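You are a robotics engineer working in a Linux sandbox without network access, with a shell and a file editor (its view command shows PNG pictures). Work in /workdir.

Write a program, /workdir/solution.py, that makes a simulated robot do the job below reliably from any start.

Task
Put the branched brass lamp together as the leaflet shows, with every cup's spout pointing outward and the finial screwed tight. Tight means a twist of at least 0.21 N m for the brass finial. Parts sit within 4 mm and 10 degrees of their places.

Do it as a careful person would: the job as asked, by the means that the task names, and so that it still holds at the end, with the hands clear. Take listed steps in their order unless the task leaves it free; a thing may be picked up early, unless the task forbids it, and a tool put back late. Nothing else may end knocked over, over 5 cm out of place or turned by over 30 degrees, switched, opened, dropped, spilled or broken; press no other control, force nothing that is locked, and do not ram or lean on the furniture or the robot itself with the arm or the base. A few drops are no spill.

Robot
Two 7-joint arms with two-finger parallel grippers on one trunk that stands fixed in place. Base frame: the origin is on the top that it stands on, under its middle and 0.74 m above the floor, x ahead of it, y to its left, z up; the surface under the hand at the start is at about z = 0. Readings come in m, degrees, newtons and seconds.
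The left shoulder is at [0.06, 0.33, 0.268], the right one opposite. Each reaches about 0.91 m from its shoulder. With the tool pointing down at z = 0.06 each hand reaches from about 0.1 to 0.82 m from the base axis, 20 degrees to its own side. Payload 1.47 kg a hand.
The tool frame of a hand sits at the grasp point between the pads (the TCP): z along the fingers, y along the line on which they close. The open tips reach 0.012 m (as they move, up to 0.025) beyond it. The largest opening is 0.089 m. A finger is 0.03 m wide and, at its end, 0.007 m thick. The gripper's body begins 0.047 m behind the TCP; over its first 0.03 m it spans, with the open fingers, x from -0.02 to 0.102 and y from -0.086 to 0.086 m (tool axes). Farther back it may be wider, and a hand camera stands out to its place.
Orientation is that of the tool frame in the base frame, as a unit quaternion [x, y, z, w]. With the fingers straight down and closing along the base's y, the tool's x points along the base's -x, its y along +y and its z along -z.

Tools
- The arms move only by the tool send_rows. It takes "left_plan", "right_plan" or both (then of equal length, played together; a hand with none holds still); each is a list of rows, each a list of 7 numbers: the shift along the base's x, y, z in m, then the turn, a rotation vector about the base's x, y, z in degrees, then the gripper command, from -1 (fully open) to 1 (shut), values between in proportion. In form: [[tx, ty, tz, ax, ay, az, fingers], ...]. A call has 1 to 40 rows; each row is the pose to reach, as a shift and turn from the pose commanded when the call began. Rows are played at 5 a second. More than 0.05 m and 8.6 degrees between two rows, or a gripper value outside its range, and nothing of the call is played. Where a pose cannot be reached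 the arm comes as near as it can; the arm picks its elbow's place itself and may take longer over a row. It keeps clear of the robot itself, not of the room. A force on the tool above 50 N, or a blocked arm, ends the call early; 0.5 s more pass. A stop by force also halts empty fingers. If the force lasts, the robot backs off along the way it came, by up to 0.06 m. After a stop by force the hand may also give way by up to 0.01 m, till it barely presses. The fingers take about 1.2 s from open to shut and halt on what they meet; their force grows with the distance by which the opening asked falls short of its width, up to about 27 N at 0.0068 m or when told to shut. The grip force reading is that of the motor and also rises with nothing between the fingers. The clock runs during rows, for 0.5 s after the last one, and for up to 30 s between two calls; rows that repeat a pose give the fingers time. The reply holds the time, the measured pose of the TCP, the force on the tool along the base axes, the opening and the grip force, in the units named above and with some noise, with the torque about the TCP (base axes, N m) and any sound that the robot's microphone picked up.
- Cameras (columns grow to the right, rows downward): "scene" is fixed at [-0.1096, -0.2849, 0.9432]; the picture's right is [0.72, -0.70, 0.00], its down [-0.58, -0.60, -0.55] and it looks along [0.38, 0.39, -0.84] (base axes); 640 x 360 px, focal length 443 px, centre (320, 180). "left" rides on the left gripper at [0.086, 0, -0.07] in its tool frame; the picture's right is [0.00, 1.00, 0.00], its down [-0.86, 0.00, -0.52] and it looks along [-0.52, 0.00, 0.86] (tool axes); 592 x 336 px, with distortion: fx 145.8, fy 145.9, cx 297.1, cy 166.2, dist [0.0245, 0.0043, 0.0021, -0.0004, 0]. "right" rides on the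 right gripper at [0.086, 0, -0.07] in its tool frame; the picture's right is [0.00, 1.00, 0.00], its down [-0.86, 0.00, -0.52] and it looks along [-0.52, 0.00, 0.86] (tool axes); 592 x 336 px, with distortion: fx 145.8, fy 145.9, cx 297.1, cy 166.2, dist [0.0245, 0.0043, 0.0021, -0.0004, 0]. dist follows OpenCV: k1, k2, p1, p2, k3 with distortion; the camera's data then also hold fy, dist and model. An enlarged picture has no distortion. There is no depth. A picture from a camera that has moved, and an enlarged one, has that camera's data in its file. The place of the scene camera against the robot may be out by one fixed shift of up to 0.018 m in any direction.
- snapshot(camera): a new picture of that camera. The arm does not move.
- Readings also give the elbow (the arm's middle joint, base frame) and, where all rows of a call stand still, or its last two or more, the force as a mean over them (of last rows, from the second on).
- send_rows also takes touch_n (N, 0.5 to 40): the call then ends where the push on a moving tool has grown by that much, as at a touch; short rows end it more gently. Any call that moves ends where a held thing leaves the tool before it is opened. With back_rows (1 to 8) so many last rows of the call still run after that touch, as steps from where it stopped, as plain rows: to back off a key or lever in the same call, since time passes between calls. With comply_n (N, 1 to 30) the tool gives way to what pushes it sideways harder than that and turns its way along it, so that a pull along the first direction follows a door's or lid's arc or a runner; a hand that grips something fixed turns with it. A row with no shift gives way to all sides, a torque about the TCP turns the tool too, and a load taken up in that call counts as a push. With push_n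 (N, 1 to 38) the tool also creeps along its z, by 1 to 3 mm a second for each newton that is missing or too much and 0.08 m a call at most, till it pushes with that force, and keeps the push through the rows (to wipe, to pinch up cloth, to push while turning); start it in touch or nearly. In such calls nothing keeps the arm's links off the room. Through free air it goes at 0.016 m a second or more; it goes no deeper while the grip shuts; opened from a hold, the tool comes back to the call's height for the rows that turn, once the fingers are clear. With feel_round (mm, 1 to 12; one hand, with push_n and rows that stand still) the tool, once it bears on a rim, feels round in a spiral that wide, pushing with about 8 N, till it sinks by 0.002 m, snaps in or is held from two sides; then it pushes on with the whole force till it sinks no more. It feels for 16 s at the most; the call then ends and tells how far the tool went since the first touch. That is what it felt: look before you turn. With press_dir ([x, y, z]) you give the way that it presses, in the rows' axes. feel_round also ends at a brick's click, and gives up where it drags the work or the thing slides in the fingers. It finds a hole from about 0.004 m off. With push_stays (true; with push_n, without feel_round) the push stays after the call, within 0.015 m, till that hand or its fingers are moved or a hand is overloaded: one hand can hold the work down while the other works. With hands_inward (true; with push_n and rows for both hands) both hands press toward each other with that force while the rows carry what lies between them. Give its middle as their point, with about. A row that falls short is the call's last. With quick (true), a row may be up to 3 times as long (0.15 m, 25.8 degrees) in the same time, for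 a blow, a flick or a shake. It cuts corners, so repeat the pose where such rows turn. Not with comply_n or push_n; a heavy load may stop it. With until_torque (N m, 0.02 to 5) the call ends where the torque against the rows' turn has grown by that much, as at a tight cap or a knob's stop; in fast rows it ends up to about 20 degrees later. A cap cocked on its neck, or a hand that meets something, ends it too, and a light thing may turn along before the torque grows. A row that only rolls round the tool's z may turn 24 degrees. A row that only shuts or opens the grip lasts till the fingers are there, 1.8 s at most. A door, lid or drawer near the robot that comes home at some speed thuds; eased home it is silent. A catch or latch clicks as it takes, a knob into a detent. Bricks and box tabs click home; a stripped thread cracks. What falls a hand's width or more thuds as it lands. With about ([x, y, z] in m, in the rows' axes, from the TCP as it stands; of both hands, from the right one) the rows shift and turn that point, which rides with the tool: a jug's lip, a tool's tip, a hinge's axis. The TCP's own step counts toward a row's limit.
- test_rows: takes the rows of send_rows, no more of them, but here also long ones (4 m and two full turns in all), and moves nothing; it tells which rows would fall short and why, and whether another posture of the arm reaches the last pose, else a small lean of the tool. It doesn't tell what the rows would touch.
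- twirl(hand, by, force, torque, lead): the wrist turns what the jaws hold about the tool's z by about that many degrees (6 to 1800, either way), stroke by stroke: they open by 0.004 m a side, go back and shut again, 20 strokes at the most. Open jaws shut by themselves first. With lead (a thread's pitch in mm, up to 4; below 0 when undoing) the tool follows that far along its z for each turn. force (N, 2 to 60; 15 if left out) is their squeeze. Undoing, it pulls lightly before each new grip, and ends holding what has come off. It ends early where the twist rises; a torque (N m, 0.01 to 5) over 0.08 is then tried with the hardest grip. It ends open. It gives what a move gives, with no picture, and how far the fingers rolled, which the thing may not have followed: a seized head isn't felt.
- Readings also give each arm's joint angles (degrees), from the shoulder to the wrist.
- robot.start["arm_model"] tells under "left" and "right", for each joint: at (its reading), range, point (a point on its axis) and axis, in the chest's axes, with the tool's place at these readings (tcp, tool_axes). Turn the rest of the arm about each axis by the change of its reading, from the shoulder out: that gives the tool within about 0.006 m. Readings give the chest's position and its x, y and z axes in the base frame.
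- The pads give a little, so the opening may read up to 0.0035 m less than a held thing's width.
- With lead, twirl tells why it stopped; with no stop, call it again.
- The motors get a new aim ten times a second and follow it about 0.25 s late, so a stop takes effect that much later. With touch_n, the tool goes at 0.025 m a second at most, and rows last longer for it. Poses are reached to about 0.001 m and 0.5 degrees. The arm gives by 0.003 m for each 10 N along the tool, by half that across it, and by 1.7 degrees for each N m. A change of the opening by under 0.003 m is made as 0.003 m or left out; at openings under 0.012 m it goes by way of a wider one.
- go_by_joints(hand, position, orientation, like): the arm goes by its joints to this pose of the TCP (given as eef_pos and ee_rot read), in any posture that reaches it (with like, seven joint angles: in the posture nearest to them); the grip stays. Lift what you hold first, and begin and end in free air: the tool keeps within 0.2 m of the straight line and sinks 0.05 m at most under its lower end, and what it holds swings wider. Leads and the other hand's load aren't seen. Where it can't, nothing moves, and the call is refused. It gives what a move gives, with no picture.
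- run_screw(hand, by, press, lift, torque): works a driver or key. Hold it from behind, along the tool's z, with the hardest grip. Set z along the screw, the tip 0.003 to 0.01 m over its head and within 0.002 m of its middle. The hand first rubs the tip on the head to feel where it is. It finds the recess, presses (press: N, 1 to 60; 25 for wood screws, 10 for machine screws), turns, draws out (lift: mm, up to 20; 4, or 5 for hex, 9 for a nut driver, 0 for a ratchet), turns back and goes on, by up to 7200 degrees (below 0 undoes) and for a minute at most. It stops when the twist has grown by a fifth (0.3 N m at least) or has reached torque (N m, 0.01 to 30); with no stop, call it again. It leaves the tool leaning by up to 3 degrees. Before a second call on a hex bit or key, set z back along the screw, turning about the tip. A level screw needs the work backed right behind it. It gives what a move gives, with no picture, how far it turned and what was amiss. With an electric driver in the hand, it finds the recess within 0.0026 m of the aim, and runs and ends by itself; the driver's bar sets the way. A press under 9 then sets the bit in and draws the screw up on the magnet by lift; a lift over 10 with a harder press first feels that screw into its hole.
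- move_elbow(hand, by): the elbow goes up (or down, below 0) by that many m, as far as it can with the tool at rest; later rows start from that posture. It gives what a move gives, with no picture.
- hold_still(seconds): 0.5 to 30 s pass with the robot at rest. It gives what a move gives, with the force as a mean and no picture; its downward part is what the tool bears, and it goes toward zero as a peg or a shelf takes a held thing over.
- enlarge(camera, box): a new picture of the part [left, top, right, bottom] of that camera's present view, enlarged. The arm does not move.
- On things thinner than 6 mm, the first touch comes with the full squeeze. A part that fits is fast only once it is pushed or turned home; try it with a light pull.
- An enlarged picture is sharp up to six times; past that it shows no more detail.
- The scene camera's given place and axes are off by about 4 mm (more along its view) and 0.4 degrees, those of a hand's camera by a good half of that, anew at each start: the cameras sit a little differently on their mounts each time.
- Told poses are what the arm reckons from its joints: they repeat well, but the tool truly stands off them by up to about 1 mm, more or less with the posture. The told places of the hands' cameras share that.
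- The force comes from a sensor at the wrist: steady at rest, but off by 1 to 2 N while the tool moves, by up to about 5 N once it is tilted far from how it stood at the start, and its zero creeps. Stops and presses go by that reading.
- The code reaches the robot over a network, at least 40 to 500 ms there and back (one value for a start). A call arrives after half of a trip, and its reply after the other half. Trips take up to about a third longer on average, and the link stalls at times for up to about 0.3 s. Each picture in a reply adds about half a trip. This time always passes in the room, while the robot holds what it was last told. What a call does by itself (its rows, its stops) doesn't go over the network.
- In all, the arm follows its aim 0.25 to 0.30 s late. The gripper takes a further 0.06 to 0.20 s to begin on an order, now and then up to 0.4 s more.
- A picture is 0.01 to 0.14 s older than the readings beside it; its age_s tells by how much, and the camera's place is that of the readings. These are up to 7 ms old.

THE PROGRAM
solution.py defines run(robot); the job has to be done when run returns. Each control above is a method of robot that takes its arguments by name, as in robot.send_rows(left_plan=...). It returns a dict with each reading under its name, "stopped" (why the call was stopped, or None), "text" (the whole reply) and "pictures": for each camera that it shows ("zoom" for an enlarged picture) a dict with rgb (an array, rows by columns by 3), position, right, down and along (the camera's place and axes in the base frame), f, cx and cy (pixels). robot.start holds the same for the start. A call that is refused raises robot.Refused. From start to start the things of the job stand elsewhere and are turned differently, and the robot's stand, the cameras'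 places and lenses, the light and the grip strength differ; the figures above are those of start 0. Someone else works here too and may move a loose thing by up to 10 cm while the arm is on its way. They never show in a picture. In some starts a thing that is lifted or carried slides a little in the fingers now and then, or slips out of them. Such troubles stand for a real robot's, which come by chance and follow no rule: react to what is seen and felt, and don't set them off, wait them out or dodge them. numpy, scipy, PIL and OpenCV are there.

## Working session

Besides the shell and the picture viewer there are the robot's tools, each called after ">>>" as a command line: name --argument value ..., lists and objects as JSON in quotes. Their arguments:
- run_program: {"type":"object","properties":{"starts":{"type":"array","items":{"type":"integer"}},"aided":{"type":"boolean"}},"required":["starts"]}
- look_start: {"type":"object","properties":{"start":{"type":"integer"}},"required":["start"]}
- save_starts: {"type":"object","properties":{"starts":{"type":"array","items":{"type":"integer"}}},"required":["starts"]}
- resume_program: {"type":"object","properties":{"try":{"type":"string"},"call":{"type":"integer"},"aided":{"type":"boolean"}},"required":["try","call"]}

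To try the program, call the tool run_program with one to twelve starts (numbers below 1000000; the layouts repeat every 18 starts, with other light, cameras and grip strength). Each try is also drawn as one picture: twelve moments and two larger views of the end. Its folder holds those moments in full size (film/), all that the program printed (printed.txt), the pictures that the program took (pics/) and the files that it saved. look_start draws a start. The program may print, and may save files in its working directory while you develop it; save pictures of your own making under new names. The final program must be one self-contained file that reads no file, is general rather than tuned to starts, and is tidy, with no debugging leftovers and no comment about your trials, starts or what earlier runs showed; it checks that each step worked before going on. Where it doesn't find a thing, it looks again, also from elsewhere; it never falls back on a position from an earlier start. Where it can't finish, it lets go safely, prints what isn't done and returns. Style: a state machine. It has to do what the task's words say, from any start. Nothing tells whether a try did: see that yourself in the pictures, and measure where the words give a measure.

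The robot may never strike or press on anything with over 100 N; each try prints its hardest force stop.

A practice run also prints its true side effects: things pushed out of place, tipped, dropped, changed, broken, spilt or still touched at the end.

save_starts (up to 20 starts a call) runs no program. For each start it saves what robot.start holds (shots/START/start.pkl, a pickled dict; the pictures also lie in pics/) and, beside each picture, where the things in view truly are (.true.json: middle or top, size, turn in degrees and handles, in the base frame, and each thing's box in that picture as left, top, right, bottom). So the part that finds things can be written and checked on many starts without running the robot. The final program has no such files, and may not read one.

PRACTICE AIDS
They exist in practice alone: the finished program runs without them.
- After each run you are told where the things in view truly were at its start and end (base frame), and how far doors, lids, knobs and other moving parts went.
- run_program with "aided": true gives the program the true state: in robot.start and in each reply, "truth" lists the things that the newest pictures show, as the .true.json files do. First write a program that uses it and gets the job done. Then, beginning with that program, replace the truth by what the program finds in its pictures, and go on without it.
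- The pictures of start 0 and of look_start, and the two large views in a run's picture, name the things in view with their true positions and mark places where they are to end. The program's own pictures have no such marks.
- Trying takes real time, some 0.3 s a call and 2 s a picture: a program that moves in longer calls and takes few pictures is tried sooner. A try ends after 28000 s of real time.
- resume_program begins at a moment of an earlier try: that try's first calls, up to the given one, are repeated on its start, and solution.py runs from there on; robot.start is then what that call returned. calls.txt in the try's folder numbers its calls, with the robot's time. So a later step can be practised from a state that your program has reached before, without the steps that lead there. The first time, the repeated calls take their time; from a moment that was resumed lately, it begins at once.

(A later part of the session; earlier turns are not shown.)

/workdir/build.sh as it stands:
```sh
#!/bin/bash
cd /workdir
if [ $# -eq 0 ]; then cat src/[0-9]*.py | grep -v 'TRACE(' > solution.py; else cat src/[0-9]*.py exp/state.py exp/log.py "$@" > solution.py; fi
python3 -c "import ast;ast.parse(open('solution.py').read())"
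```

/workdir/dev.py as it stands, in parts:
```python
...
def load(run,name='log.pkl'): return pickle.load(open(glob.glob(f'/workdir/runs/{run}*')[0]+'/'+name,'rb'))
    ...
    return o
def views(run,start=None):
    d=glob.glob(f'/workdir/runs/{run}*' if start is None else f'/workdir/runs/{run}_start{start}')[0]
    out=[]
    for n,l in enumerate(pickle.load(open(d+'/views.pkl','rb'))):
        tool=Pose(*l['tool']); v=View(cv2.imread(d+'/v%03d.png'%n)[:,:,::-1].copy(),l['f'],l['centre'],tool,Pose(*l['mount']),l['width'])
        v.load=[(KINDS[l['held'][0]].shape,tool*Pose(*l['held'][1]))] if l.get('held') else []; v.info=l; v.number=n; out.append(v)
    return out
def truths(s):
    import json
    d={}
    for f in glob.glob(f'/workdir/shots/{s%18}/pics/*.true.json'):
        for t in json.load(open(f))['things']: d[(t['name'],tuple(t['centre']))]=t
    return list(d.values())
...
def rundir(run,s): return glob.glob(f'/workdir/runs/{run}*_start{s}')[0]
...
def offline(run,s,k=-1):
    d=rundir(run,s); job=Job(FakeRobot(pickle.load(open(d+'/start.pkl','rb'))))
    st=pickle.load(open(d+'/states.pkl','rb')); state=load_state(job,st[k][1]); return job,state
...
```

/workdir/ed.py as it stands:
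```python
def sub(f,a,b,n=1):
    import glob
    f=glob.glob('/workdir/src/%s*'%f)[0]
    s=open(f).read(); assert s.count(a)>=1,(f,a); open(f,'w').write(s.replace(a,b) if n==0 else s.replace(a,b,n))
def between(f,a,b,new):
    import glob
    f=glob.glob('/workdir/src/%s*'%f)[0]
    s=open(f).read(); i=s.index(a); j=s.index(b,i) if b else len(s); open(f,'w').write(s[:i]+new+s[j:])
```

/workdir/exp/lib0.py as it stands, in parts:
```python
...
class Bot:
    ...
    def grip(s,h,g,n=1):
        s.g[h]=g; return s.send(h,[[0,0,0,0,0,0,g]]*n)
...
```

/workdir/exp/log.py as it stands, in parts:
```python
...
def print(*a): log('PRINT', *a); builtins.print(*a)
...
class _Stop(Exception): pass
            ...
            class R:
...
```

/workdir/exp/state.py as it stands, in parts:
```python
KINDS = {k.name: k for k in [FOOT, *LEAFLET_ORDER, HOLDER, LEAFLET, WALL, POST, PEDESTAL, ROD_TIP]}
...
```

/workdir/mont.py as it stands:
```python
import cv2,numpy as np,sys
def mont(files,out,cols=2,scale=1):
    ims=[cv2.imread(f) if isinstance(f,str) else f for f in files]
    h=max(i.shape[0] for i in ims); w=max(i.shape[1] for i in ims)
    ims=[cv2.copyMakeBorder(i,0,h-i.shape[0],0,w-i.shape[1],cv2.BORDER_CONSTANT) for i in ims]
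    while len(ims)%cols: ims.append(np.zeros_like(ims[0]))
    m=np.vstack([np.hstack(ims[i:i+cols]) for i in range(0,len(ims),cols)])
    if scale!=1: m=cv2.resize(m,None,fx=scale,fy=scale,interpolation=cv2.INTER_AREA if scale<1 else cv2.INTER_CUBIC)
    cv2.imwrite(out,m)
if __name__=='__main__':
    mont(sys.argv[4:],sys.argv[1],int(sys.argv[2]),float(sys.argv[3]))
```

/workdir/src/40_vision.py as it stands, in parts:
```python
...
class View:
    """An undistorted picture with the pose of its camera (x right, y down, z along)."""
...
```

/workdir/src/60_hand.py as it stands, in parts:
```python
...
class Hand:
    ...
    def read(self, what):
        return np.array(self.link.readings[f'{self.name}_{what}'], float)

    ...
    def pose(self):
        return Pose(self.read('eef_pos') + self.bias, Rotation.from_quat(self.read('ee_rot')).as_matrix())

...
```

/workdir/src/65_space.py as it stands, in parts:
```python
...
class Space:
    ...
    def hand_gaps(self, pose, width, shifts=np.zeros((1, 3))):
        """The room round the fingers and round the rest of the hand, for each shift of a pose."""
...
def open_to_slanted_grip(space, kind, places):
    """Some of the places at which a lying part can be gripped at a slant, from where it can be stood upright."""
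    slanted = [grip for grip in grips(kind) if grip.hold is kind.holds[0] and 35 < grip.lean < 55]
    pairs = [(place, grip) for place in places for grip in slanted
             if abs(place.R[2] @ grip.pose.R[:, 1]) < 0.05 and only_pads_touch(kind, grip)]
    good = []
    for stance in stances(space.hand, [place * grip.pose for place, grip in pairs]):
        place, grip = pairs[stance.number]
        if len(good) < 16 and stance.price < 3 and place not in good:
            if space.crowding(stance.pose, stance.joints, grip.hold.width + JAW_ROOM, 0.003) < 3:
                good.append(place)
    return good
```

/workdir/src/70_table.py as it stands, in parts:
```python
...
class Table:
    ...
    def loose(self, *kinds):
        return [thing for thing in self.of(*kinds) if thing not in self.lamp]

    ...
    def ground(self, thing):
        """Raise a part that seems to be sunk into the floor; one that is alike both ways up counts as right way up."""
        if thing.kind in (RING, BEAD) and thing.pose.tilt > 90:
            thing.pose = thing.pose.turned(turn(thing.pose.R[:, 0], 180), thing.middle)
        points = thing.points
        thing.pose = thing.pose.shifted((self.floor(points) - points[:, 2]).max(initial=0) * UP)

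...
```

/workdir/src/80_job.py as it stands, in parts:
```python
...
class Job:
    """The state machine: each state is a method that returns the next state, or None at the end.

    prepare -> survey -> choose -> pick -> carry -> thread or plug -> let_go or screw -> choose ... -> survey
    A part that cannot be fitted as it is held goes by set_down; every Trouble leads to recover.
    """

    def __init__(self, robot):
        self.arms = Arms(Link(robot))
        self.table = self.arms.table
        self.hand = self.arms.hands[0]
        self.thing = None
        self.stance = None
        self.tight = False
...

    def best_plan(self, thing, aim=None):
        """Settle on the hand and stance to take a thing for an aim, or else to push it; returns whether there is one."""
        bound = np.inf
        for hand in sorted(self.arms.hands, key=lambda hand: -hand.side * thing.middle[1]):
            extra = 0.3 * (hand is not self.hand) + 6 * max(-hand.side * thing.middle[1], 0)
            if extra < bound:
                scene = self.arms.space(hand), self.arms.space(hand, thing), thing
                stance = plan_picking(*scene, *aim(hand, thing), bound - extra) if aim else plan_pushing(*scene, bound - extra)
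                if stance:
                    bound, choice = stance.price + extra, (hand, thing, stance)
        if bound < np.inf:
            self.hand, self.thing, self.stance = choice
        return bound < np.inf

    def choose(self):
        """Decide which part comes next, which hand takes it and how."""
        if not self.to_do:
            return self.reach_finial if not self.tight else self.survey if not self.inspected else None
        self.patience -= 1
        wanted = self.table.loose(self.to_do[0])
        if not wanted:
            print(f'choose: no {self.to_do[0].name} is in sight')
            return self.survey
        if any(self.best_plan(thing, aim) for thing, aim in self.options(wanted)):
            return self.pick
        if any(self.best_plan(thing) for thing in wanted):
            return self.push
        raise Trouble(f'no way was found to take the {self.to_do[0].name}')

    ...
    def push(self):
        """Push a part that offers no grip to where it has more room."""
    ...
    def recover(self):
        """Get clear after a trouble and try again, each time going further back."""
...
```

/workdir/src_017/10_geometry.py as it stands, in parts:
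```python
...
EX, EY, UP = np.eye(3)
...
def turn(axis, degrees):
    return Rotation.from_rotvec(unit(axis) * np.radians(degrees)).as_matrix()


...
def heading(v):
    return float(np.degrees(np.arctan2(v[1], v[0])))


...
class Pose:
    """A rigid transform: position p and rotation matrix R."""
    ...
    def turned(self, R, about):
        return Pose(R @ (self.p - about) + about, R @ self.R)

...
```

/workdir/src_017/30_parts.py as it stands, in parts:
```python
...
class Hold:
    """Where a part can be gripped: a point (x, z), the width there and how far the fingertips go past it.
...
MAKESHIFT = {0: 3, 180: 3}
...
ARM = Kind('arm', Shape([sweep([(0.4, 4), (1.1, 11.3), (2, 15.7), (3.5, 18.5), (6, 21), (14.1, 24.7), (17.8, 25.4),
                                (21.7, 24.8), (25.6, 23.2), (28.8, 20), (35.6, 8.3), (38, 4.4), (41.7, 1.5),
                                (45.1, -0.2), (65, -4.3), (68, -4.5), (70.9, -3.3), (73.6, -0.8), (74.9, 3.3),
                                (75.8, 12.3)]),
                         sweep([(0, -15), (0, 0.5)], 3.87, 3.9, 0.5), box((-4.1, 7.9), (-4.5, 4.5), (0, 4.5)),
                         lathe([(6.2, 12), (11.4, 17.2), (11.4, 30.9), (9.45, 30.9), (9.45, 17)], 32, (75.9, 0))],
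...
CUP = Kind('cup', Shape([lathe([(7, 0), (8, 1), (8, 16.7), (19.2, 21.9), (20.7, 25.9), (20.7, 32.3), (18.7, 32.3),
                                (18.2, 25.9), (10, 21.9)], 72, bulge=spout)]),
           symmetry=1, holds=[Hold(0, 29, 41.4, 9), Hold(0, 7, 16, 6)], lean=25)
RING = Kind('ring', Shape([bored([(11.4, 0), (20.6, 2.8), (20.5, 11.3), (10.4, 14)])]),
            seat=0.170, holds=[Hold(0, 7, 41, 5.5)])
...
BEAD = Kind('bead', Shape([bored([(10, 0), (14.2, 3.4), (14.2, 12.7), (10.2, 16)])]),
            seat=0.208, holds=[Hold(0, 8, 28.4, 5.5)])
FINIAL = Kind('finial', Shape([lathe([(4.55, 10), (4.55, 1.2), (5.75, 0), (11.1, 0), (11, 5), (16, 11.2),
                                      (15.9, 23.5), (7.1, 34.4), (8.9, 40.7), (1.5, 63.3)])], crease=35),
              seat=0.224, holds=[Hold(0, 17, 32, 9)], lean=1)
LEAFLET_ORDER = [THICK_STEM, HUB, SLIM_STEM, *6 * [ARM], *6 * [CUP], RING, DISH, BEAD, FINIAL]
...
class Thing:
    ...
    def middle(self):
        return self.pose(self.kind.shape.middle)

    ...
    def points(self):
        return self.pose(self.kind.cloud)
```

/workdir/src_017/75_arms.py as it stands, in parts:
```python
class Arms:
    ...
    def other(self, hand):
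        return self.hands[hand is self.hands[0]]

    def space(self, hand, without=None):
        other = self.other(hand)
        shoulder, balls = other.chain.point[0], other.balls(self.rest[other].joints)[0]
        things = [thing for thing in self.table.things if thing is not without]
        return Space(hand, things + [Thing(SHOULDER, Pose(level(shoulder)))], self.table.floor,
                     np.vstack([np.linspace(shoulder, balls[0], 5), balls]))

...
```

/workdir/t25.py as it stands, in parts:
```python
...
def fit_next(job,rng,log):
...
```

```bash
cd /workdir; grep -E '^ *[0-9]+\.[0-9] #' runs/018_start2/log.txt | awk '$1>2500 && $1<2600' | grep -E 'finial' | cut -c1-200; cat t19.py; cat src/45*.py
```

```text
2503.0 #2504    fit finial [311, 312, 307] found 0.35 n 370 [308.8 109.8 254.5] moved [-1.9 -0.5 -1.2] [-0.4 -0.4  1. ]
2503.0 #2504    find 0.94 (0.7, 'finial') [ 432.7 -284.7   33.2] tilt 0 yaw -0
2503.0 #2504    find 0.94 (0.7, 'finial') [ 432.7 -284.7   33.2] tilt 0 yaw -0
2503.0 #2504 STATE choose right finial 19 cpu 6.4 
2503.0 #2504 STATE pick right finial 19 cpu 0.1 price 0.9 lean -0 az -30 q [  7.   5.   0. 149.   0.  26.  37.] at [ 432.7 -284.7   35.7] tilt 0 hold 0
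2522.6 #2512    fit finial [313] found 0.72 n 113 [ 432.2 -284.5   35.7] moved [-0.5  0.3  0. ] [ 0.   0.  -0.1]
2522.6 #2512    fit finial [313] found 0.79 n 110 [ 435.2 -284.3   35.4] moved [ 2.5  0.5 -0.2] [-1.6 10.9  0.7]
2522.6 #2512 STATE choose right finial 19 cpu 0.3 
2522.6 #2512 STATE pick right finial 19 cpu 0.1 price 0.4 lean 9 az -30 q [  7.  11.  -0. 138.  -0.  43.  37.] at [ 435.2 -284.3   37. ] tilt 11 hold 0
2527.5 #2518    fit finial [314] found 0.66 n 112 [ 436.2 -284.4   35.7] moved [ 1.1 -0.1 -1.3] [0.9 1.9 0.5]
2527.5 #2518    fit finial [314] found 0.67 n 118 [ 438.5 -286.5   36.6] moved [ 3.4 -2.2 -0.4] [ 8.8  7.4 -0.6]
2527.5 #2518 STATE choose right finial 19 cpu 0.3 
2527.5 #2518 STATE pick right finial 19 cpu 0.1 price 0.4 lean 20 az -29 q [  2.  16.   1. 130.  10.  52.  25.] at [ 438.5 -286.5   37.5] tilt 20 hold 0
2532.5 #2524    fit finial [315] found 0.71 n 111 [ 441.2 -288.    38.7] moved [ 2.7 -1.5  1.2] [ 1.3 -1.7 -1. ]
2532.5 #2524    fit finial [315] found 0.71 n 113 [ 440.5 -287.1   36.9] moved [ 2.  -0.6 -0.6] [-1.2  4.8 -0.4]
2537.8 #2527 PRINT pick: the fingers missed the finial
2537.8 #2527 STATE recover right finial 19 cpu 0.2 
2544.1 #2530 STATE survey right finial 19 cpu 0.0 
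2584.8 #2610    fit finial [317, 316, 322] found 0.54 n 274 [ 437.6 -283.5   37.4] moved [-3.6  4.6 -1.2] [ 0.6  0.8 -0.1]
2584.8 #2610    fit finial [317, 316, 322] found 0.54 n 298 [ 441.  -286.3   35.9] moved [-0.2  1.7 -2.8] [ 7.8  6.  -0.8]
2584.8 #2610    fit finial [318, 322, 321] found 0.49 n 376 [306.6 108.  255.3] moved [-4.1 -2.5 -0.4] [0.1 0.2 1.1]
2584.8 #2610    find 0.70 (0.61, 'finial') [ 433.3 -279.1   30.6] tilt 0 yaw 0
2584.8 #2610    find 0.70 (0.61, 'finial') [ 433.3 -279.1   30.6] tilt 0 yaw 0
2584.8 #2610    find 0.93 (0.9, 'finial') [ 430.2 -268.8   13.6] tilt 111 yaw -77
2584.8 #2610    fit finial [317, 316, 322] found 0.89 n 342 [ 429.7 -267.6   12. ] moved [-0.5  1.3 -1.6] [ 0.6  0.6 -0. ]
2584.8 #2610 STATE choose right finial 19 cpu 7.3 
2584.8 #2610 STATE pick right finial 19 cpu 1.4 price 1.1 lean 20 az 106 q [ 19.   7.  -3. 145. -37.  34. -59.] at [ 429.7 -267.6   16.3] tilt 110 hold 0
exec(open('dev.py').read())
def show(run,s,ns,out='m0.png',h=420,cols=3):
    V=views(run,s); ims=[]
    for n in ns:
        v=V[n]; v.load=[]
        im=draw(v,[(KINDS[k].shape,Pose(*p)) for k,p in v.info['fits'] if k in KINDS])
        cv2.putText(im,str(n),(5,20),0,.7,(255,255,255),2)
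        k=min(640/im.shape[1],h/im.shape[0]); im=cv2.resize(im,None,fx=k,fy=k,interpolation=cv2.INTER_AREA)
        c=np.zeros((h,640,3),np.uint8); c[:im.shape[0],:im.shape[1]]=im[:h,:640]; ims.append(c)
    while len(ims)%cols: ims.append(ims[0]*0)
    cv2.imwrite(out,np.vstack([np.hstack(ims[i:i+cols]) for i in range(0,len(ims),cols)]))
if __name__=='__main__':
    show(sys.argv[1],sys.argv[2],[int(a) for a in sys.argv[3:]],cols=2)
# ---------------------------------------------------------------- finding things

CELL = 0.0025


def spins(kind):
    """The turns about its z at which a part is looked for."""
    return np.arange(0, 360 / kind.symmetry, 30 if kind is CUP else 18) if kind.symmetry else [0]


def resting(kind, fallen):
    """The rotations in which a part is looked for: as it is laid out, or as it may lie after a fall."""
    if kind is ARM:
        rolls = (-135, 135, 180) if fallen else (0, -25, 25, -65, 65, -92, 92)
        return [turn(UP, yaw) @ turn(EX, roll) @ turn(EY, 5 * (abs(roll) < 45))
                for yaw in range(0, 360, 10) for roll in rolls]
    if not fallen or kind is FOOT:
        return [turn(UP, spin) for spin in spins(kind)]
    upside_down = [turn(UP, spin) @ turn(EX, 180) for spin in spins(kind) if kind not in (RING, BEAD, FINIAL)]
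    leans = {CUP: (25, 60, 90, 145), FINIAL: (75, 100), DISH: (18,), HUB: (20, 90, 160),
             RING: (25, 55, 90), BEAD: (25, 55, 90)}.get(kind, (65, 90, 115))
    return upside_down + [turn(UP, yaw) @ turn(EY, lean) @ turn(UP, spin) for lean in leans for yaw in range(0, 360, 20)
                          for spin in (spins(kind)[1::2] if kind in (CUP, DISH) else [0])]


def pattern(kind, R):
    """Points just under the top of a part that rests so, and points just beside it, which tell it from others."""
    rng = np.random.default_rng(0)
    points = kind.cloud[kind.cloud[:, 2] < 0.07] @ R.T
    plan = np.zeros((200, 200), np.uint8)
    plan[tuple(np.round(points[:, :2] / MM).astype(int).T + 100)] = 1
    plan = cv2.morphologyEx(plan, cv2.MORPH_CLOSE, np.ones((7, 7), np.uint8))
    within, apart = (cv2.distanceTransform(side, cv2.DIST_L2, 3) for side in (plan, 1 - plan))
    tree, lowest = cKDTree(points[:, :2]), points[:, 2].min()
    heights = lowest + 0.88 * (points[:, 2] - lowest)
    probes = []
    for zone in (within > 2, (apart > 3.5) & (apart < 6)):
        places = (rng.permutation(np.argwhere(zone))[:44] - 100) * MM
        probes.append(np.c_[places, heights[tree.query(places, 5)[1]].max(1)])
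    return R, *probes, lowest


@lru_cache(maxsize=None)
def patterns(kind, fallen):
    return [pattern(kind, R) for R in resting(kind, fallen)]


class Hull:
    """The space over the table in cells, each rated by how much of a colour all views show there."""

    def __init__(self, views, colour, low, high, known=()):
        self.low = np.array(low, float)
        size = ((np.array(high) - low) / CELL).astype(int) + 1
        least, total, seen = np.ones(size, np.float32), np.zeros(size, np.float32), np.zeros(size, np.float32)
        for view in views:
            shade = view.likeness(colour, [thing.body for thing in known])
            layers = np.dstack([view.flattened(shade, self.low + k * CELL * UP, CELL, size[:2])
                                for k in range(size[2])])
            shown = layers >= 0
            least = np.where(shown, np.minimum(least, layers), least)
            total += layers * shown
            seen += shown
        self.rating = (0.7 * least + 0.3 * total / np.maximum(seen, 1)) * (seen >= 2)

    def at(self, points):
        cells = np.round((points - self.low) / CELL).astype(int)
        return self.rating[tuple(np.moveaxis(np.clip(cells, 0, np.array(self.rating.shape) - 1), -1, 0))]

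    def clear(self, thing):
        """Forget the cells over and under a thing."""
        points = thing.points
        cells = np.round((points[points[:, 2] < 0.08] - self.low)[:, :2] / CELL).astype(int)
        cells = cells[np.all((cells >= 0) & (cells < self.rating.shape[:2]), axis=1)]
        plan = np.zeros(self.rating.shape[:2], np.uint8)
        plan[tuple(cells.T)] = 1
        self.rating[cv2.dilate(plan, np.ones((3, 3), np.uint8)) > 0] = 0

    def guesses(self, kind, fallen):
        """Rated poses at which a part would fill the cells."""
        filled = self.low + CELL * np.argwhere(self.rating > 0.45)
        for R, inner, outer, lowest in patterns(kind, fallen):
            places = filled - inner[0]
            lift = places[:, 2] + lowest
            places = places[(lift > -0.002) & (lift < (0.028 if fallen or kind is ARM else 0.006))]
            for few in (inner[1:4], inner[4:12]):
                places = places[self.at(places[:, None] + few).mean(1) > 0.5]
            scores = self.at(places[:, None] + inner).mean(1) - 0.7 * self.at(places[:, None] + outer).mean(1)
            while len(scores) and scores.max() > 0.5:
                best = places[scores.argmax()]
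                yield scores.max(), Thing(kind, Pose(best, R))
                scores = np.where(np.linalg.norm(level(places - best), axis=1) < 0.02, 0, scores)


def showing(views, thing, most=3):
    """The views that show a thing best."""
    good = [view for view in views if view.inside(view.project(thing.middle)[0], 25)]
    return sorted(good, key=lambda view: np.linalg.norm(view.camera.p - thing.middle))[:most]


def confirm(views, hull, thing, known, fallen):
    """Fit a guessed part to the views; returns how well it then matches them, from 0 to 1."""
    kind = thing.kind
    doubt = spread(0.002, [0.5, 0.5, 8 * bool(kind.symmetry)])
    if fallen or kind is ARM:
        doubt = spread([0.002, 0.002, 0.004], [8, 8, 5])
    others = [other.body for other in known] + [(HOLDER.shape, thing.pose)] * (kind is CUP and not fallen)
    result = fit(showing(views, thing), kind.shape, thing.pose, doubt, others, tries=16, slack=0.001)
    thing.pose = result.pose
    _, inner, outer, lowest = pattern(kind, thing.pose.R)
    if thing.pose.p[2] + lowest < -0.005:
        return 0.0
    filled, spilt = hull.at(thing.pose.p + inner).mean(), hull.at(thing.pose.p + outer).mean()
    return float(result.found * min(1, filled + 0.25) - 0.2 * spilt)


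def pick_out(views, hull, wanted, known, fallen, least):
    """The wanted parts in a hull that match the views at least so well."""
    found = []
    guesses = sorted((g for kind in dict.fromkeys(wanted) for g in hull.guesses(kind, fallen)), key=lambda g: -g[0])
    while guesses:
        top, first = guesses[0]
        near = [g for g in guesses if np.linalg.norm(level(g[1].middle - first.middle)) < 0.012]
        guesses = [g for g in guesses if g not in near]
        trials = []
        for score, thing in near:
            if score > top - 0.25 and [t.kind for _, t in trials].count(thing.kind) < {CUP: 9, ARM: 6}.get(thing.kind, 4):
                trials.append((confirm(views, hull, thing, known + found, fallen), thing))
        merit, thing = max(trials, key=lambda trial: trial[0])
        TRACE('find', top, [(round(m, 2), t.kind.name) for m, t in trials], thing)
        if merit > least:
            found.append(thing)
            hull.clear(thing)
            guesses = [g for g in guesses if g[1].kind in lacking(wanted, found)
                       and hull.at(g[1].points[::7]).mean() > 0.3]
    return found


def lacking(kinds, things):
    """What is left of a list of kinds when each thing takes its own away."""
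    left = list(kinds)
    for thing in things:
        if thing.kind in left:
            left.remove(thing.kind)
    return left


def find_parts(zones, wanted, known):
    """Brass parts of the wanted kinds besides the known things; a zone is views and the box that they show."""
    found = []
    for kinds, fallen, least in [(set(wanted) - {ARM}, False, 0.8), ({ARM}, False, 0.8), (wanted, False, 0.68),
                                 (wanted, True, 0.72)]:
        for views, low, high in zones:
            left = [kind for kind in lacking(wanted, found) if kind in kinds]
            if left:
                hull = Hull(views, 'brass', low, high, known + found)
                found += pick_out(views, hull, left, known + found, fallen, least)
    return found


def find_trays(views, low, high):
    hull = Hull(views, 'blue', [*low[:2], 0.008], [*high[:2], 0.009])
    blue = cv2.morphologyEx((hull.rating[..., 0] > 0.5).astype(np.uint8), cv2.MORPH_OPEN, np.ones((2, 2), np.uint8))
    trays = []
    for contour in cv2.findContours(blue, cv2.RETR_EXTERNAL, cv2.CHAIN_APPROX_SIMPLE)[0]:
        centre, size, degrees = cv2.minAreaRect(np.ascontiguousarray(contour[..., ::-1]))
        if min(size) * CELL > 0.2:
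            guess = Pose(level(hull.low) + CELL * np.r_[centre, 0], turn(UP, (degrees + 45) % 90 - 45))
            fits = [fit(showing(views, Thing(kind, guess)), kind.shape, guess, spread([0.003, 0.003, 0], [0, 0, 1]),
                        slack=0.0008) for kind in TRAYS]
            best = int(np.argmax([result.found for result in fits]))
            trays.append(Thing(TRAYS[best], fits[best].pose))
    return trays


def find_leaflet(views):
    """The leaflet's stand, by the contrast along the lower edge and the sides of its white face."""
    slope = unit([149, 0, 258])
    edge = [(y * EY, slope) for y in np.linspace(-0.2, 0.2, 12)]
    edge += [(side * 0.21 * EY + d * slope, -side * EY) for side in (-1, 1) for d in np.linspace(0.01, 0.13, 7)]
    probes = np.array([[p + 0.004 * inward, p - 0.004 * inward] for p, inward in edge]) + 0.003 * UP
    places = np.stack(np.meshgrid(np.arange(0.36, 0.66, 0.004), np.arange(-0.2, 0.25, 0.005), 0), -1).reshape(-1, 3)
    trials = []
    for yaw in range(-14, 15, 2):
        points = places[:, None, None] + probes @ turn(UP, yaw).T
        score = np.zeros(len(places))
        for view in views:
            pixels = view.project(points)[0]
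            tone = cv2.remap(view.tone[..., 2].copy(), pixels.reshape(len(places), -1, 2).astype(np.float32), None,
                             cv2.INTER_LINEAR).reshape(len(places), -1, 2)
            score += (np.clip(tone[..., 0] - tone[..., 1], -0.2, 0.2) * view.inside(pixels, 20).all(2)).sum(1)
        trials.append((score.max(), Pose(places[score.argmax()], turn(UP, yaw))))
    return Thing(LEAFLET, max(trials, key=lambda trial: trial[0])[1])
```

```bash
cd /workdir; python3 t19.py 018 2 313 314 315 307
```

```text
bash:  6203 Killed                     python3 t19.py 018 2 313 314 315 307
```

View /workdir/m0.png

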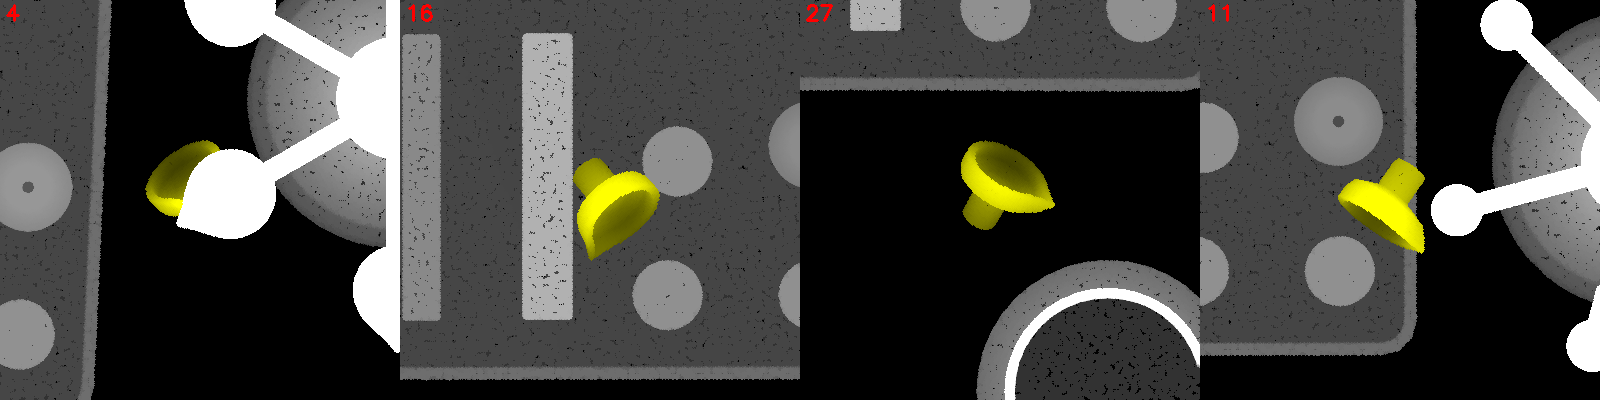

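```bash
cd /workdir; python3 - <<'E'
s=open('dev.py').read()
old=s[s.index("def views(run,start=None):"):s.index("def truths(s):")]
new='''class views:
    def __init__(self,run,start=None):
        self.d=glob.glob(f'/workdir/runs/{run}*' if start is None else f'/workdir/runs/{run}_start{start}')[0]
        self.L=pickle.load(open(self.d+'/views.pkl','rb'))
    def __len__(self): return len(self.L)
    def __getitem__(self,n):
        if isinstance(n,slice): return [self[k] for k in range(len(self.L))[n]]
        l=self.L[n]; n%=len(self.L)
        tool=Pose(*l['tool']); v=View(cv2.imread(self.d+'/v%03d.png'%n)[:,:,::-1].copy(),l['f'],l['centre'],tool,Pose(*l['mount']),l['width'])
        v.load=[(KINDS[l['held'][0]].shape,tool*Pose(*l['held'][1]))] if l.get('held') else []; v.info=l; v.number=n; return v
'''
open('dev.py','w').write(s.replace(old,new))
E
python3 t19.py 018 2 313 314 315 307; df -h /workdir | tail -1
```

```text
/dev/vda        252G  7.8G   74G  10% /
```

View /workdir/m0.png

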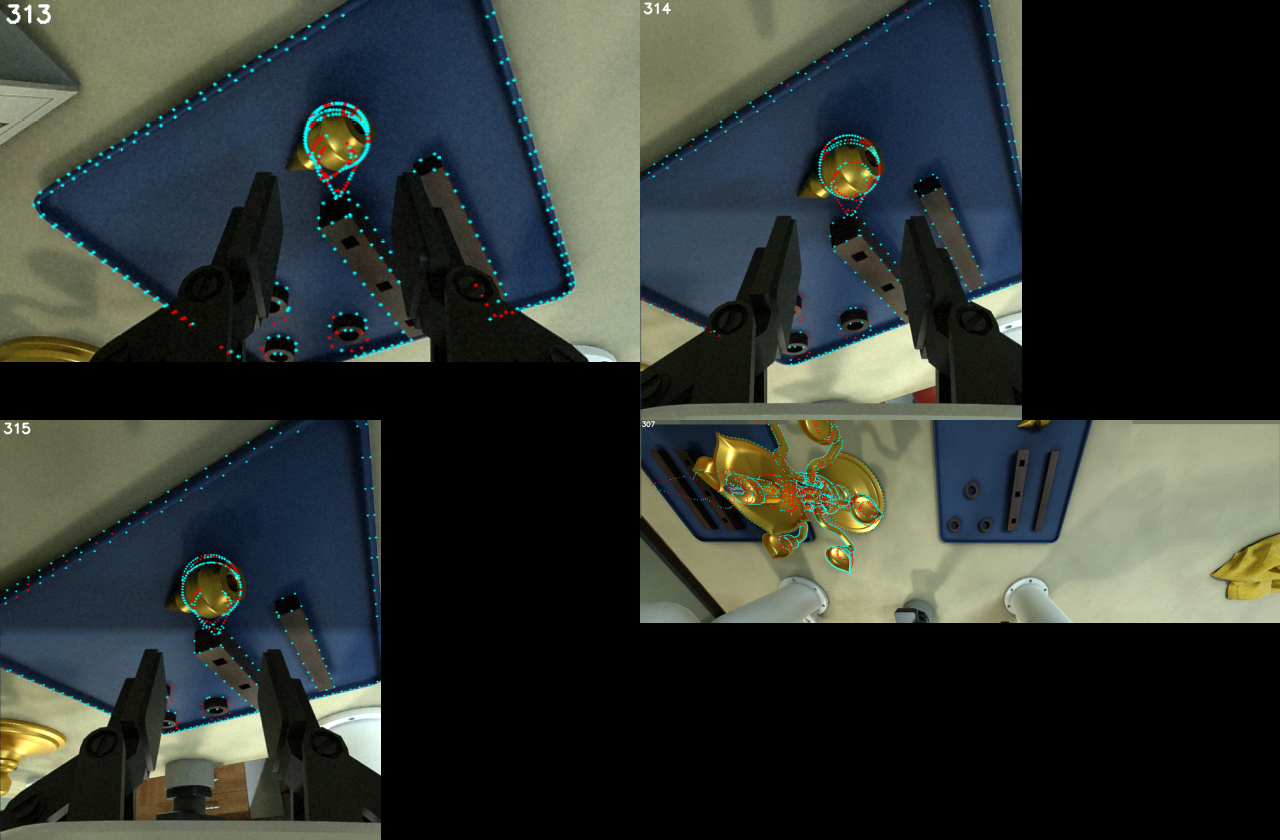

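```bash
cd /workdir; cat ed.py; python3 - <<'E'
from ed import *
sub('45','''    for kinds, fallen, least in [(set(wanted) - {ARM}, False, 0.8), ({ARM}, False, 0.8), (wanted, False, 0.68),
                                 (wanted, True, 0.72)]:''','''    for kinds, fallen, least in [(set(wanted) - {ARM}, False, 0.8), ({ARM}, False, 0.8), (wanted, True, 0.85),
                                 (wanted, False, 0.68), (wanted, True, 0.72)]:''')
sub('30','''              seat=0.224, holds=[Hold(0, 17, 32, 9)], lean=1)''','''              seat=0.224, holds=[Hold(0, 17, 32, 9), Hold(0, 23, 32, 6, spins=MAKESHIFT)], lean=1)''')
sub('65','''if grip.hold is kind.holds[0] and 35 < grip.lean < 55]''','''if grip.hold.width == kind.holds[0].width and 35 < grip.lean < 55]''')
sub('70','''        """Raise a part that seems to be sunk into the floor; one that is alike both ways up counts as right way up."""
        if thing.kind in (RING, BEAD) and thing.pose.tilt > 90:
            thing.pose = thing.pose.turned(turn(thing.pose.R[:, 0], 180), thing.middle)
''','''        """Raise a part that seems to be sunk into the floor; of poses that look alike, give it the handiest."""
        if thing.kind in (RING, BEAD) and thing.pose.tilt > 90:
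            thing.pose = thing.pose.turned(turn(thing.pose.R[:, 0], 180), thing.middle)
        if not thing.kind.symmetry and 30 < thing.pose.tilt < 150:
            thing.pose = thing.pose * Pose(R=turn(UP, heading(thing.pose.R[2])))
''')
E
export OMP_NUM_THREADS=1; (timeout 500 python3 t25.py finial 'range(0,16)' v > o1.txt 2>&1 &) ; timeout 500 python3 t25.py bead 'range(0,16)' > o2.txt 2>&1; sleep 45; cut -c1-230 o1.txt | tail -32; cut -c1-230 o2.txt
```

```text
def sub(f,a,b,n=1):
    import glob
    f=glob.glob('/workdir/src/%s*'%f)[0]
    s=open(f).read(); assert s.count(a)>=1,(f,a); open(f,'w').write(s.replace(a,b) if n==0 else s.replace(a,b,n))
def between(f,a,b,new):
    import glob
    f=glob.glob('/workdir/src/%s*'%f)[0]
    s=open(f).read(); i=s.index(a); j=s.index(b,i) if b else len(s); open(f,'w').write(s[:i]+new+s[j:])
  finial     right  0.1s [ 527 -377   31] 0 -91 p0.5 lean  -0 az  -16 q [ -6  19   0 129   0  32  10] h0 [-0.  -0.  15.6] -> lamp  p0.1 lean  -0 az   60 q [ 69   6   0 105   0  69   9]
seed 6 [ 415 -284   17] tilt 109 yaw -111 -> 2
  finial     right  7.1s [ 415 -284   17] 109 -111 p1.5 lean  19 az -111 q [  2   2   3 154  49  23  70] h0 [ 0.   0.  15.6] -> tilt 90 [ 572 -307   15] p0.3 lean  -0 az   60 q [  1  24   0 121   0  35 -59]
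  finial     right  1.4s [ 572 -307   15] 91 60 p5.7 lean  41 az   60 q [ 18  46  -5  87 -25  79 -34] h0 [ 0.   0.  19.2] -> tilt 0 [ 572 -396   31] p1.9 lean -50 az   90 q [ -32   44    7   97   41   72 -141]
  finial     right  0.1s [ 572 -396   31] 1 -89 p0.4 lean  -0 az  -14 q [ -8  26   0 118   0  36   6] h0 [ 0.  -0.  15.6] -> lamp  p0.0 lean  -0 az   45 q [ 55   8   0 103   0  69  10]
seed 7 [ 407 -362   19] tilt 90 yaw -76 -> 1
  finial     right  1.5s [ 407 -362   19] 90 -76 p4.7 lean  40 az  -76 q [-26  18   3 134  36  61  26] h0 [ 0.  -0.  19.2] -> tilt 0 [ 540 -344   31] p1.9 lean -50 az   90 q [ -28   36    6  110   47   66 -144]
  finial     right  0.1s [ 540 -344   31] 1 -90 p0.4 lean  -0 az  -15 q [ -1  21   0 126  -2  34  15] h0 [-0.  -0.  15.6] -> lamp  p0.0 lean   0 az   45 q [ 54  -4   0 117   0  67   9]
seed 8 [ 424 -281   20] tilt 90 yaw 96 -> 1
  finial     right  1.9s [ 424 -281   20] 90 96 p4.6 lean  40 az   96 q [ 29  15  -3 138 -48  54 -31] h0 [ 0.   0.  19.2] -> tilt 0 [ 571 -330   31] p1.9 lean -50 az   90 q [ -26   39    7  104   47   66 -140]
  finial     right  0.1s [ 571 -330   31] 1 -90 p0.4 lean  -0 az  -15 q [  1  25   0 119  -1  36  16] h0 [ 0.   0.  15.6] -> lamp  p0.0 lean  -0 az   45 q [ 52   2   0 109   0  68   7]
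seed 10 [ 405 -361   18] tilt 97 yaw -147 -> 1
  finial     right  0.9s [ 405 -361   18] 97 -147 p9.5 lean -57 az   33 q [ -27    4   -2  164  110   52 -166] h1 [-11.   -0.   21.9] -> tilt 0 [ 403 -456   32] p0.9 lean  40 az   -0 q [-13  33  -1 107  -8  79  -9]
  finial     right  0.1s [ 403 -456   32] 1 0 p1.0 lean   0 az  -30 q [-20   4   0 150  -2  26  12] h0 [ 0.   0.  15.6] -> lamp  p0.0 lean  -0 az   45 q [ 55   1   0 111   0  68  10]
seed 11 [ 436 -306   16] tilt 109 yaw 52 -> 2
  finial     right  1.4s [ 436 -306   16] 109 52 p0.6 lean  19 az   52 q [ 10  12  -2 137 -17  46 -30] h0 [-0.  -0.  15.6] -> tilt 90 [ 573 -305   15] p0.3 lean  -0 az  -60 q [  4  25   0 120   0  35  64]
  finial     right  1.5s [ 573 -305   15] 91 -61 p5.0 lean  41 az  -61 q [-14  44   5  91  28  75  37] h0 [ 0.   0.  19.2] -> tilt 0 [ 573 -395   31] p1.9 lean -50 az   90 q [ -32   44    7   96   41   72 -140]
  finial     right  0.1s [ 573 -395   31] 1 -89 p0.4 lean  -0 az  -14 q [ -7  26   0 118  -1  36   8] h0 [-0.  -0.  15.6] -> lamp  p0.0 lean   0 az   60 q [ 60   6   0 105   0  69   0]
seed 12 [ 426 -263   19] tilt 91 yaw 45 -> 1
  finial     right  2.1s [ 426 -263   19] 91 45 p4.6 lean  41 az   45 q [ 21  29  -2 115 -16  74 -16] h0 [-0.  -0.  19.2] -> tilt 0 [ 573 -316   31] p1.9 lean -50 az   90 q [ -24   39    7  105   48   65 -140]
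  finial     right  0.2s [ 573 -316   31] 1 -91 p0.4 lean  -0 az  -16 q [  2  25   0 119  -1  36  18] h0 [ 0.  -0.  15.6] -> lamp  p0.0 lean   0 az   45 q [ 56   1   0 111   0  68  11]
seed 13 [ 405 -367   20] tilt 90 yaw 35 -> 1
  finial     right  1.7s [ 405 -367   20] 90 35 p4.8 lean -50 az -145 q [ 10  32  -2 114 -20  81 164] h0 [ 0.  -0.  19.2] -> tilt 0 [ 406 -492   32] p1.1 lean  40 az   -0 q [-17  33  -1 107 -11  78 -12]
  finial     right  0.1s [ 406 -492   32] 1 0 p0.9 lean   1 az  -30 q [-25   7   0 146   1  28   4] h0 [-0.   0.  15.6] -> lamp  p0.1 lean   0 az   45 q [ 57 -17   0 130   0  67  13]
seed 14 [ 439 -312   16] tilt 110 yaw 69 -> 2
  finial     right  1.7s [ 439 -312   16] 110 69 p0.7 lean  20 az   69 q [ 11  11  -2 139 -25  43 -40] h0 [-0.   0.  15.6] -> tilt 90 [ 573 -314   15] p0.3 lean   0 az  -60 q [  3  25   0 120   0  35  63]
  finial     right  1.4s [ 573 -314   15] 91 -59 p5.0 lean  41 az  -59 q [-15  45   5  90  27  76  36] h0 [ 0.  -0.  19.2] -> tilt 0 [ 573 -395   31] p1.9 lean -50 az   90 q [ -32   44    7   96   41   72 -140]
  finial     right  0.1s [ 573 -395   31] 1 -89 p0.4 lean  -0 az  -14 q [ -8  26   0 118   1  36   6] h0 [ 0.   0.  15.6] -> lamp  p0.0 lean  -0 az   60 q [ 60   6   0 105   0  69   0]
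seed 15 [ 375 -359   20] tilt 90 yaw 19 -> 1
  finial     right  1.2s [ 375 -359   20] 90 19 p10.8 lean  40 az -161 q [-15  -8   6 167 130  23  27] h1 [ 8.  0. 21.] -> tilt 0 [ 515 -331   31] p1.5 lean -50 az   90 q [ -28   32    6  116   48   65 -146]
  finial     right  0.1s [ 515 -331   31] 1 -90 p0.6 lean  -1 az  -15 q [  0  17   0 133  -1  30  16] h0 [-0.   0.  15.6] -> lamp  p0.1 lean  -0 az   45 q [ 57 -17   0 130   0  67  13]
finial [(0, 1), (1, 7), (2, 7)]
bead [(0, 16)]
```

```bash
cd /workdir; cat > t20.py <<'E'
from t25 import *
st=pickle.load(open(rundir('018',2)+'/states.pkl','rb'))
for i,(c,d) in enumerate(st):
    if d['state']=='choose' and 2605<c<3030:
        job,_=offline('018',2,i); t=job.table.loose(FINIAL)[0]; job.table.ground(t)
        log=[]; r=fit_next(job,np.random.default_rng(0),log); print(c,r,log[0][:200],flush=True)
E
OMP_NUM_THREADS=1 python3 t20.py
```

```text
2610 2   finial     right  2.4s [ 429 -267   16] 110 106 p1.0 lean  20 az  106 q [ 18   7  -3 147 -39  32 -57] h0 [-0.  -0.  15.6] -> tilt 90 [ 573 -365   16] p0.2 lean  -0 az  -60 q [ -3  24   0 120   0  35
2639 1   finial     right  1.2s [ 573 -315   16] 89 120 p3.9 lean  39 az  -60 q [-14  43   5  92  26  74  36] h0 [ 0.   0.  19.2] -> tilt 0 [ 573 -395   31] p1.9 lean -50 az   90 q [ -32   44    7   97   41 
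2661 1   finial     right  1.8s [ 576 -400   15] 94 -60 p7.9 lean -54 az  120 q [ -26   63    6   62   25  100 -147] h0 [ 0.  -0.  19.2] -> tilt 0 [ 502 -455   31] p1.1 lean  40 az   30 q [ -2  42  -3  94 -2
2683 1   finial     right  1.3s [ 554 -485   16] 88 -120 p3.5 lean  38 az   60 q [  1  38  -6 101 -34  64 -43] h0 [-0.   0.  19.2] -> tilt 0 [ 542 -515   31] p1.9 lean -50 az -120 q [  4  44  -7  95 -40  73 
2706 1   finial     right  1.1s [ 543 -515   16] 88 -150 p3.9 lean  38 az   30 q [ -7  47  -4  84 -21  80 -32] h0 [-0.   0.  19.2] -> tilt 0 [ 532 -545   31] p1.9 lean -50 az -120 q [  1  43  -7  98 -42  71 
2796 2   finial     right  1.2s [ 563 -661   12] 110 15 p0.5 lean  20 az   15 q [-27  49  -3  76 -12  69 -39] h0 [ 0.   0.  15.6] -> tilt 90 [ 544 -504   16] p0.2 lean  -0 az   30 q [-21  24   0 120   0  35 
2823 1   finial     right  1.2s [ 544 -510   16] 87 90 p3.3 lean  37 az  -90 q [-37  40   6  97  30  67  40] h0 [ 0.  -0.  19.2] -> tilt 0 [ 544 -474   31] p1.9 lean -50 az -120 q [  7  45  -7  94 -38  76 14
2829 1   finial     right  1.8s [ 545 -511   21] 72 90 p2.2 lean  32 az  -90 q [-35  37   5 100  28  63  42] h0 [-0.   0.  19.2] -> tilt 0 [ 544 -474   31] p1.0 lean -40 az -120 q [  3  38  -6 101 -34  66 13
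2836 1   finial     right  2.6s [ 542 -508   23] 63 85 p1.9 lean  33 az  -95 q [-36  35   6 103  30  61  44] h0 [-0.  -0.  19.2] -> tilt 0 [ 524 -534   31] p0.6 lean -30 az -120 q [ -7  31  -5 110 -33  53 13
2875 1   finial     right  1.0s [ 543 -444   16] 89 -150 p4.2 lean  39 az   30 q [ -1  46  -4  86 -19  83 -26] h0 [-0.   0.  19.2] -> tilt 0 [ 574 -364   31] p1.9 lean -50 az   90 q [ -29   42    7  100   44
2898 1   finial     right  1.1s [ 574 -364   16] 89 120 p3.9 lean  39 az  -60 q [-19  45   5  88  24  77  34] h0 [ 0.   0.  19.2] -> tilt 0 [ 574 -394   31] p1.9 lean -50 az   90 q [ -32   44    7   96   41 
2921 1   finial     right  1.1s [ 573 -394   16] 89 120 p3.9 lean  39 az  -60 q [-21  46   5  85  22  79  33] h0 [ 0.  -0.  19.2] -> tilt 0 [ 573 -364   31] p1.9 lean -50 az   90 q [ -29   42    7  100   44 
2944 1   finial     right  1.0s [ 553 -501   14] 98 -90 p5.0 lean -58 az   90 q [ -43   55    8   80   37   87 -143] h0 [ 0.   0.  19.2] -> tilt 0 [ 473 -504   31] p1.1 lean  40 az   30 q [ -7  38  -4 101 -2
2966 1   finial     right  1.5s [ 554 -470   18] 83 91 p3.1 lean  33 az  -89 q [-32  36   5 103  30  61  43] h0 [ 0.   0.  19.2] -> tilt 0 [ 533 -524   31] p1.9 lean -50 az -120 q [  3  43  -7  98 -41  72 14
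2989 1   finial     right  1.1s [ 530 -444   16] 89 90 p3.8 lean  39 az  -90 q [-32  34   6 109  35  63  39] h0 [ 0.  -0.  19.2] -> tilt 0 [ 563 -374   31] p1.9 lean -50 az   90 q [ -30   41    7  102   43  
3012 1   finial     right  1.0s [ 553 -413   16] 89 -150 p5.0 lean  39 az   30 q [  2  47  -3  83 -17  84 -25] h0 [ 0.   0.  19.2] -> tilt 0 [ 573 -334   31] p1.9 lean -50 az   90 q [ -26   40    7  103   46
```

```bash
cd /workdir; awk 'length>120 {print FILENAME": "FNR": "$0}' src/*.py; cat src/10*.py | head -40
```

```text
src/45_finding.py: 126:             if score > top - 0.25 and [t.kind for _, t in trials].count(thing.kind) < {CUP: 9, ARM: 6}.get(thing.kind, 4):
src/65_space.py: 190:         if stance.price < bound and all(min(next(after.hand_gaps(pose, 0))) > 0.003 for pose in between(stance.pose, end, 6)):
src/70_table.py: 67:             if other is not thing and over.sum() > 3 and np.median(other.points[over, 2] - points[nearest[over], 2]) > 0:
src/80_job.py: 132:         """Settle on the hand and stance to take a thing for an aim, or else to push it; returns whether there is one."""
src/80_job.py: 138:                 stance = plan_picking(*scene, *aim(hand, thing), bound - extra) if aim else plan_pushing(*scene, bound - extra)
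from functools import lru_cache

import cv2
import numpy as np
from scipy.linalg import block_diag
from scipy.spatial import cKDTree
from scipy.spatial.transform import Rotation

MM = 0.001
EX, EY, UP = np.eye(3)


# ---------------------------------------------------------------- geometry

def unit(v):
    v = np.asarray(v, float)
    return v / np.maximum(np.linalg.norm(v, axis=-1, keepdims=True), 1e-12)


def turn(axis, degrees):
    return Rotation.from_rotvec(unit(axis) * np.radians(degrees)).as_matrix()


def square(R):
    """The rotation nearest to a rounded matrix."""
    return Rotation.from_matrix(R).as_matrix()


def heading(v):
    return float(np.degrees(np.arctan2(v[1], v[0])))


def towards(degrees):
    return turn(UP, degrees)[:, 0]


def wrap(degrees):
    return (degrees + 180.0) % 360.0 - 180.0
```

```bash
cd /workdir; python3 - <<'E'
from ed import *
sub('45','''            if score > top - 0.25 and [t.kind for _, t in trials].count(thing.kind) < {CUP: 9, ARM: 6}.get(thing.kind, 4):
''','''            tried = sum(other.kind is thing.kind for _, other in trials)
            if score > top - 0.25 and tried < {CUP: 9, ARM: 6}.get(thing.kind, 4):
''')
sub('65','''        if stance.price < bound and all(min(next(after.hand_gaps(pose, 0))) > 0.003 for pose in between(stance.pose, end, 6)):
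''','''        gaps = (min(next(after.hand_gaps(pose, 0))) for pose in between(stance.pose, end, 6))
        if stance.price < bound and min(gaps) > 0.003:
''')
sub('70','''            if other is not thing and over.sum() > 3 and np.median(other.points[over, 2] - points[nearest[over], 2]) > 0:
''','''            higher = other.points[over, 2] - points[nearest[over], 2]
            if other is not thing and len(higher) > 3 and np.median(higher) > 0:
''')
between('80','    def best_plan(self','    def choose(self)','''    def best_plan(self, thing, aim=None):
        """Settle on the hand and stance to take a thing for an aim, or without one to push it, if there are any."""
        bound = np.inf
        for hand in sorted(self.arms.hands, key=lambda hand: -hand.side * thing.middle[1]):
            extra = 0.3 * (hand is not self.hand) + 6 * max(-hand.side * thing.middle[1], 0)
            if extra < bound:
                plan, target = (plan_picking, aim(hand, thing)) if aim else (plan_pushing, ())
                stance = plan(self.arms.space(hand), self.arms.space(hand, thing), thing, *target, bound - extra)
                if stance:
                    bound, choice = stance.price + extra, (hand, thing, stance)
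        if bound < np.inf:
            self.hand, self.thing, self.stance = choice
        return bound < np.inf

''')
sub('80','''    A part that cannot be fitted as it is held goes by set_down; every Trouble leads to recover.
''','''    A part that cannot be fitted as it is held goes by set_down, and one that offers no grip by push.
    Every Trouble leads to recover; when the patience is used up, the job ends with what is done.
''')
E
./build.sh exp/e0.py
```

```text
(no output)
```

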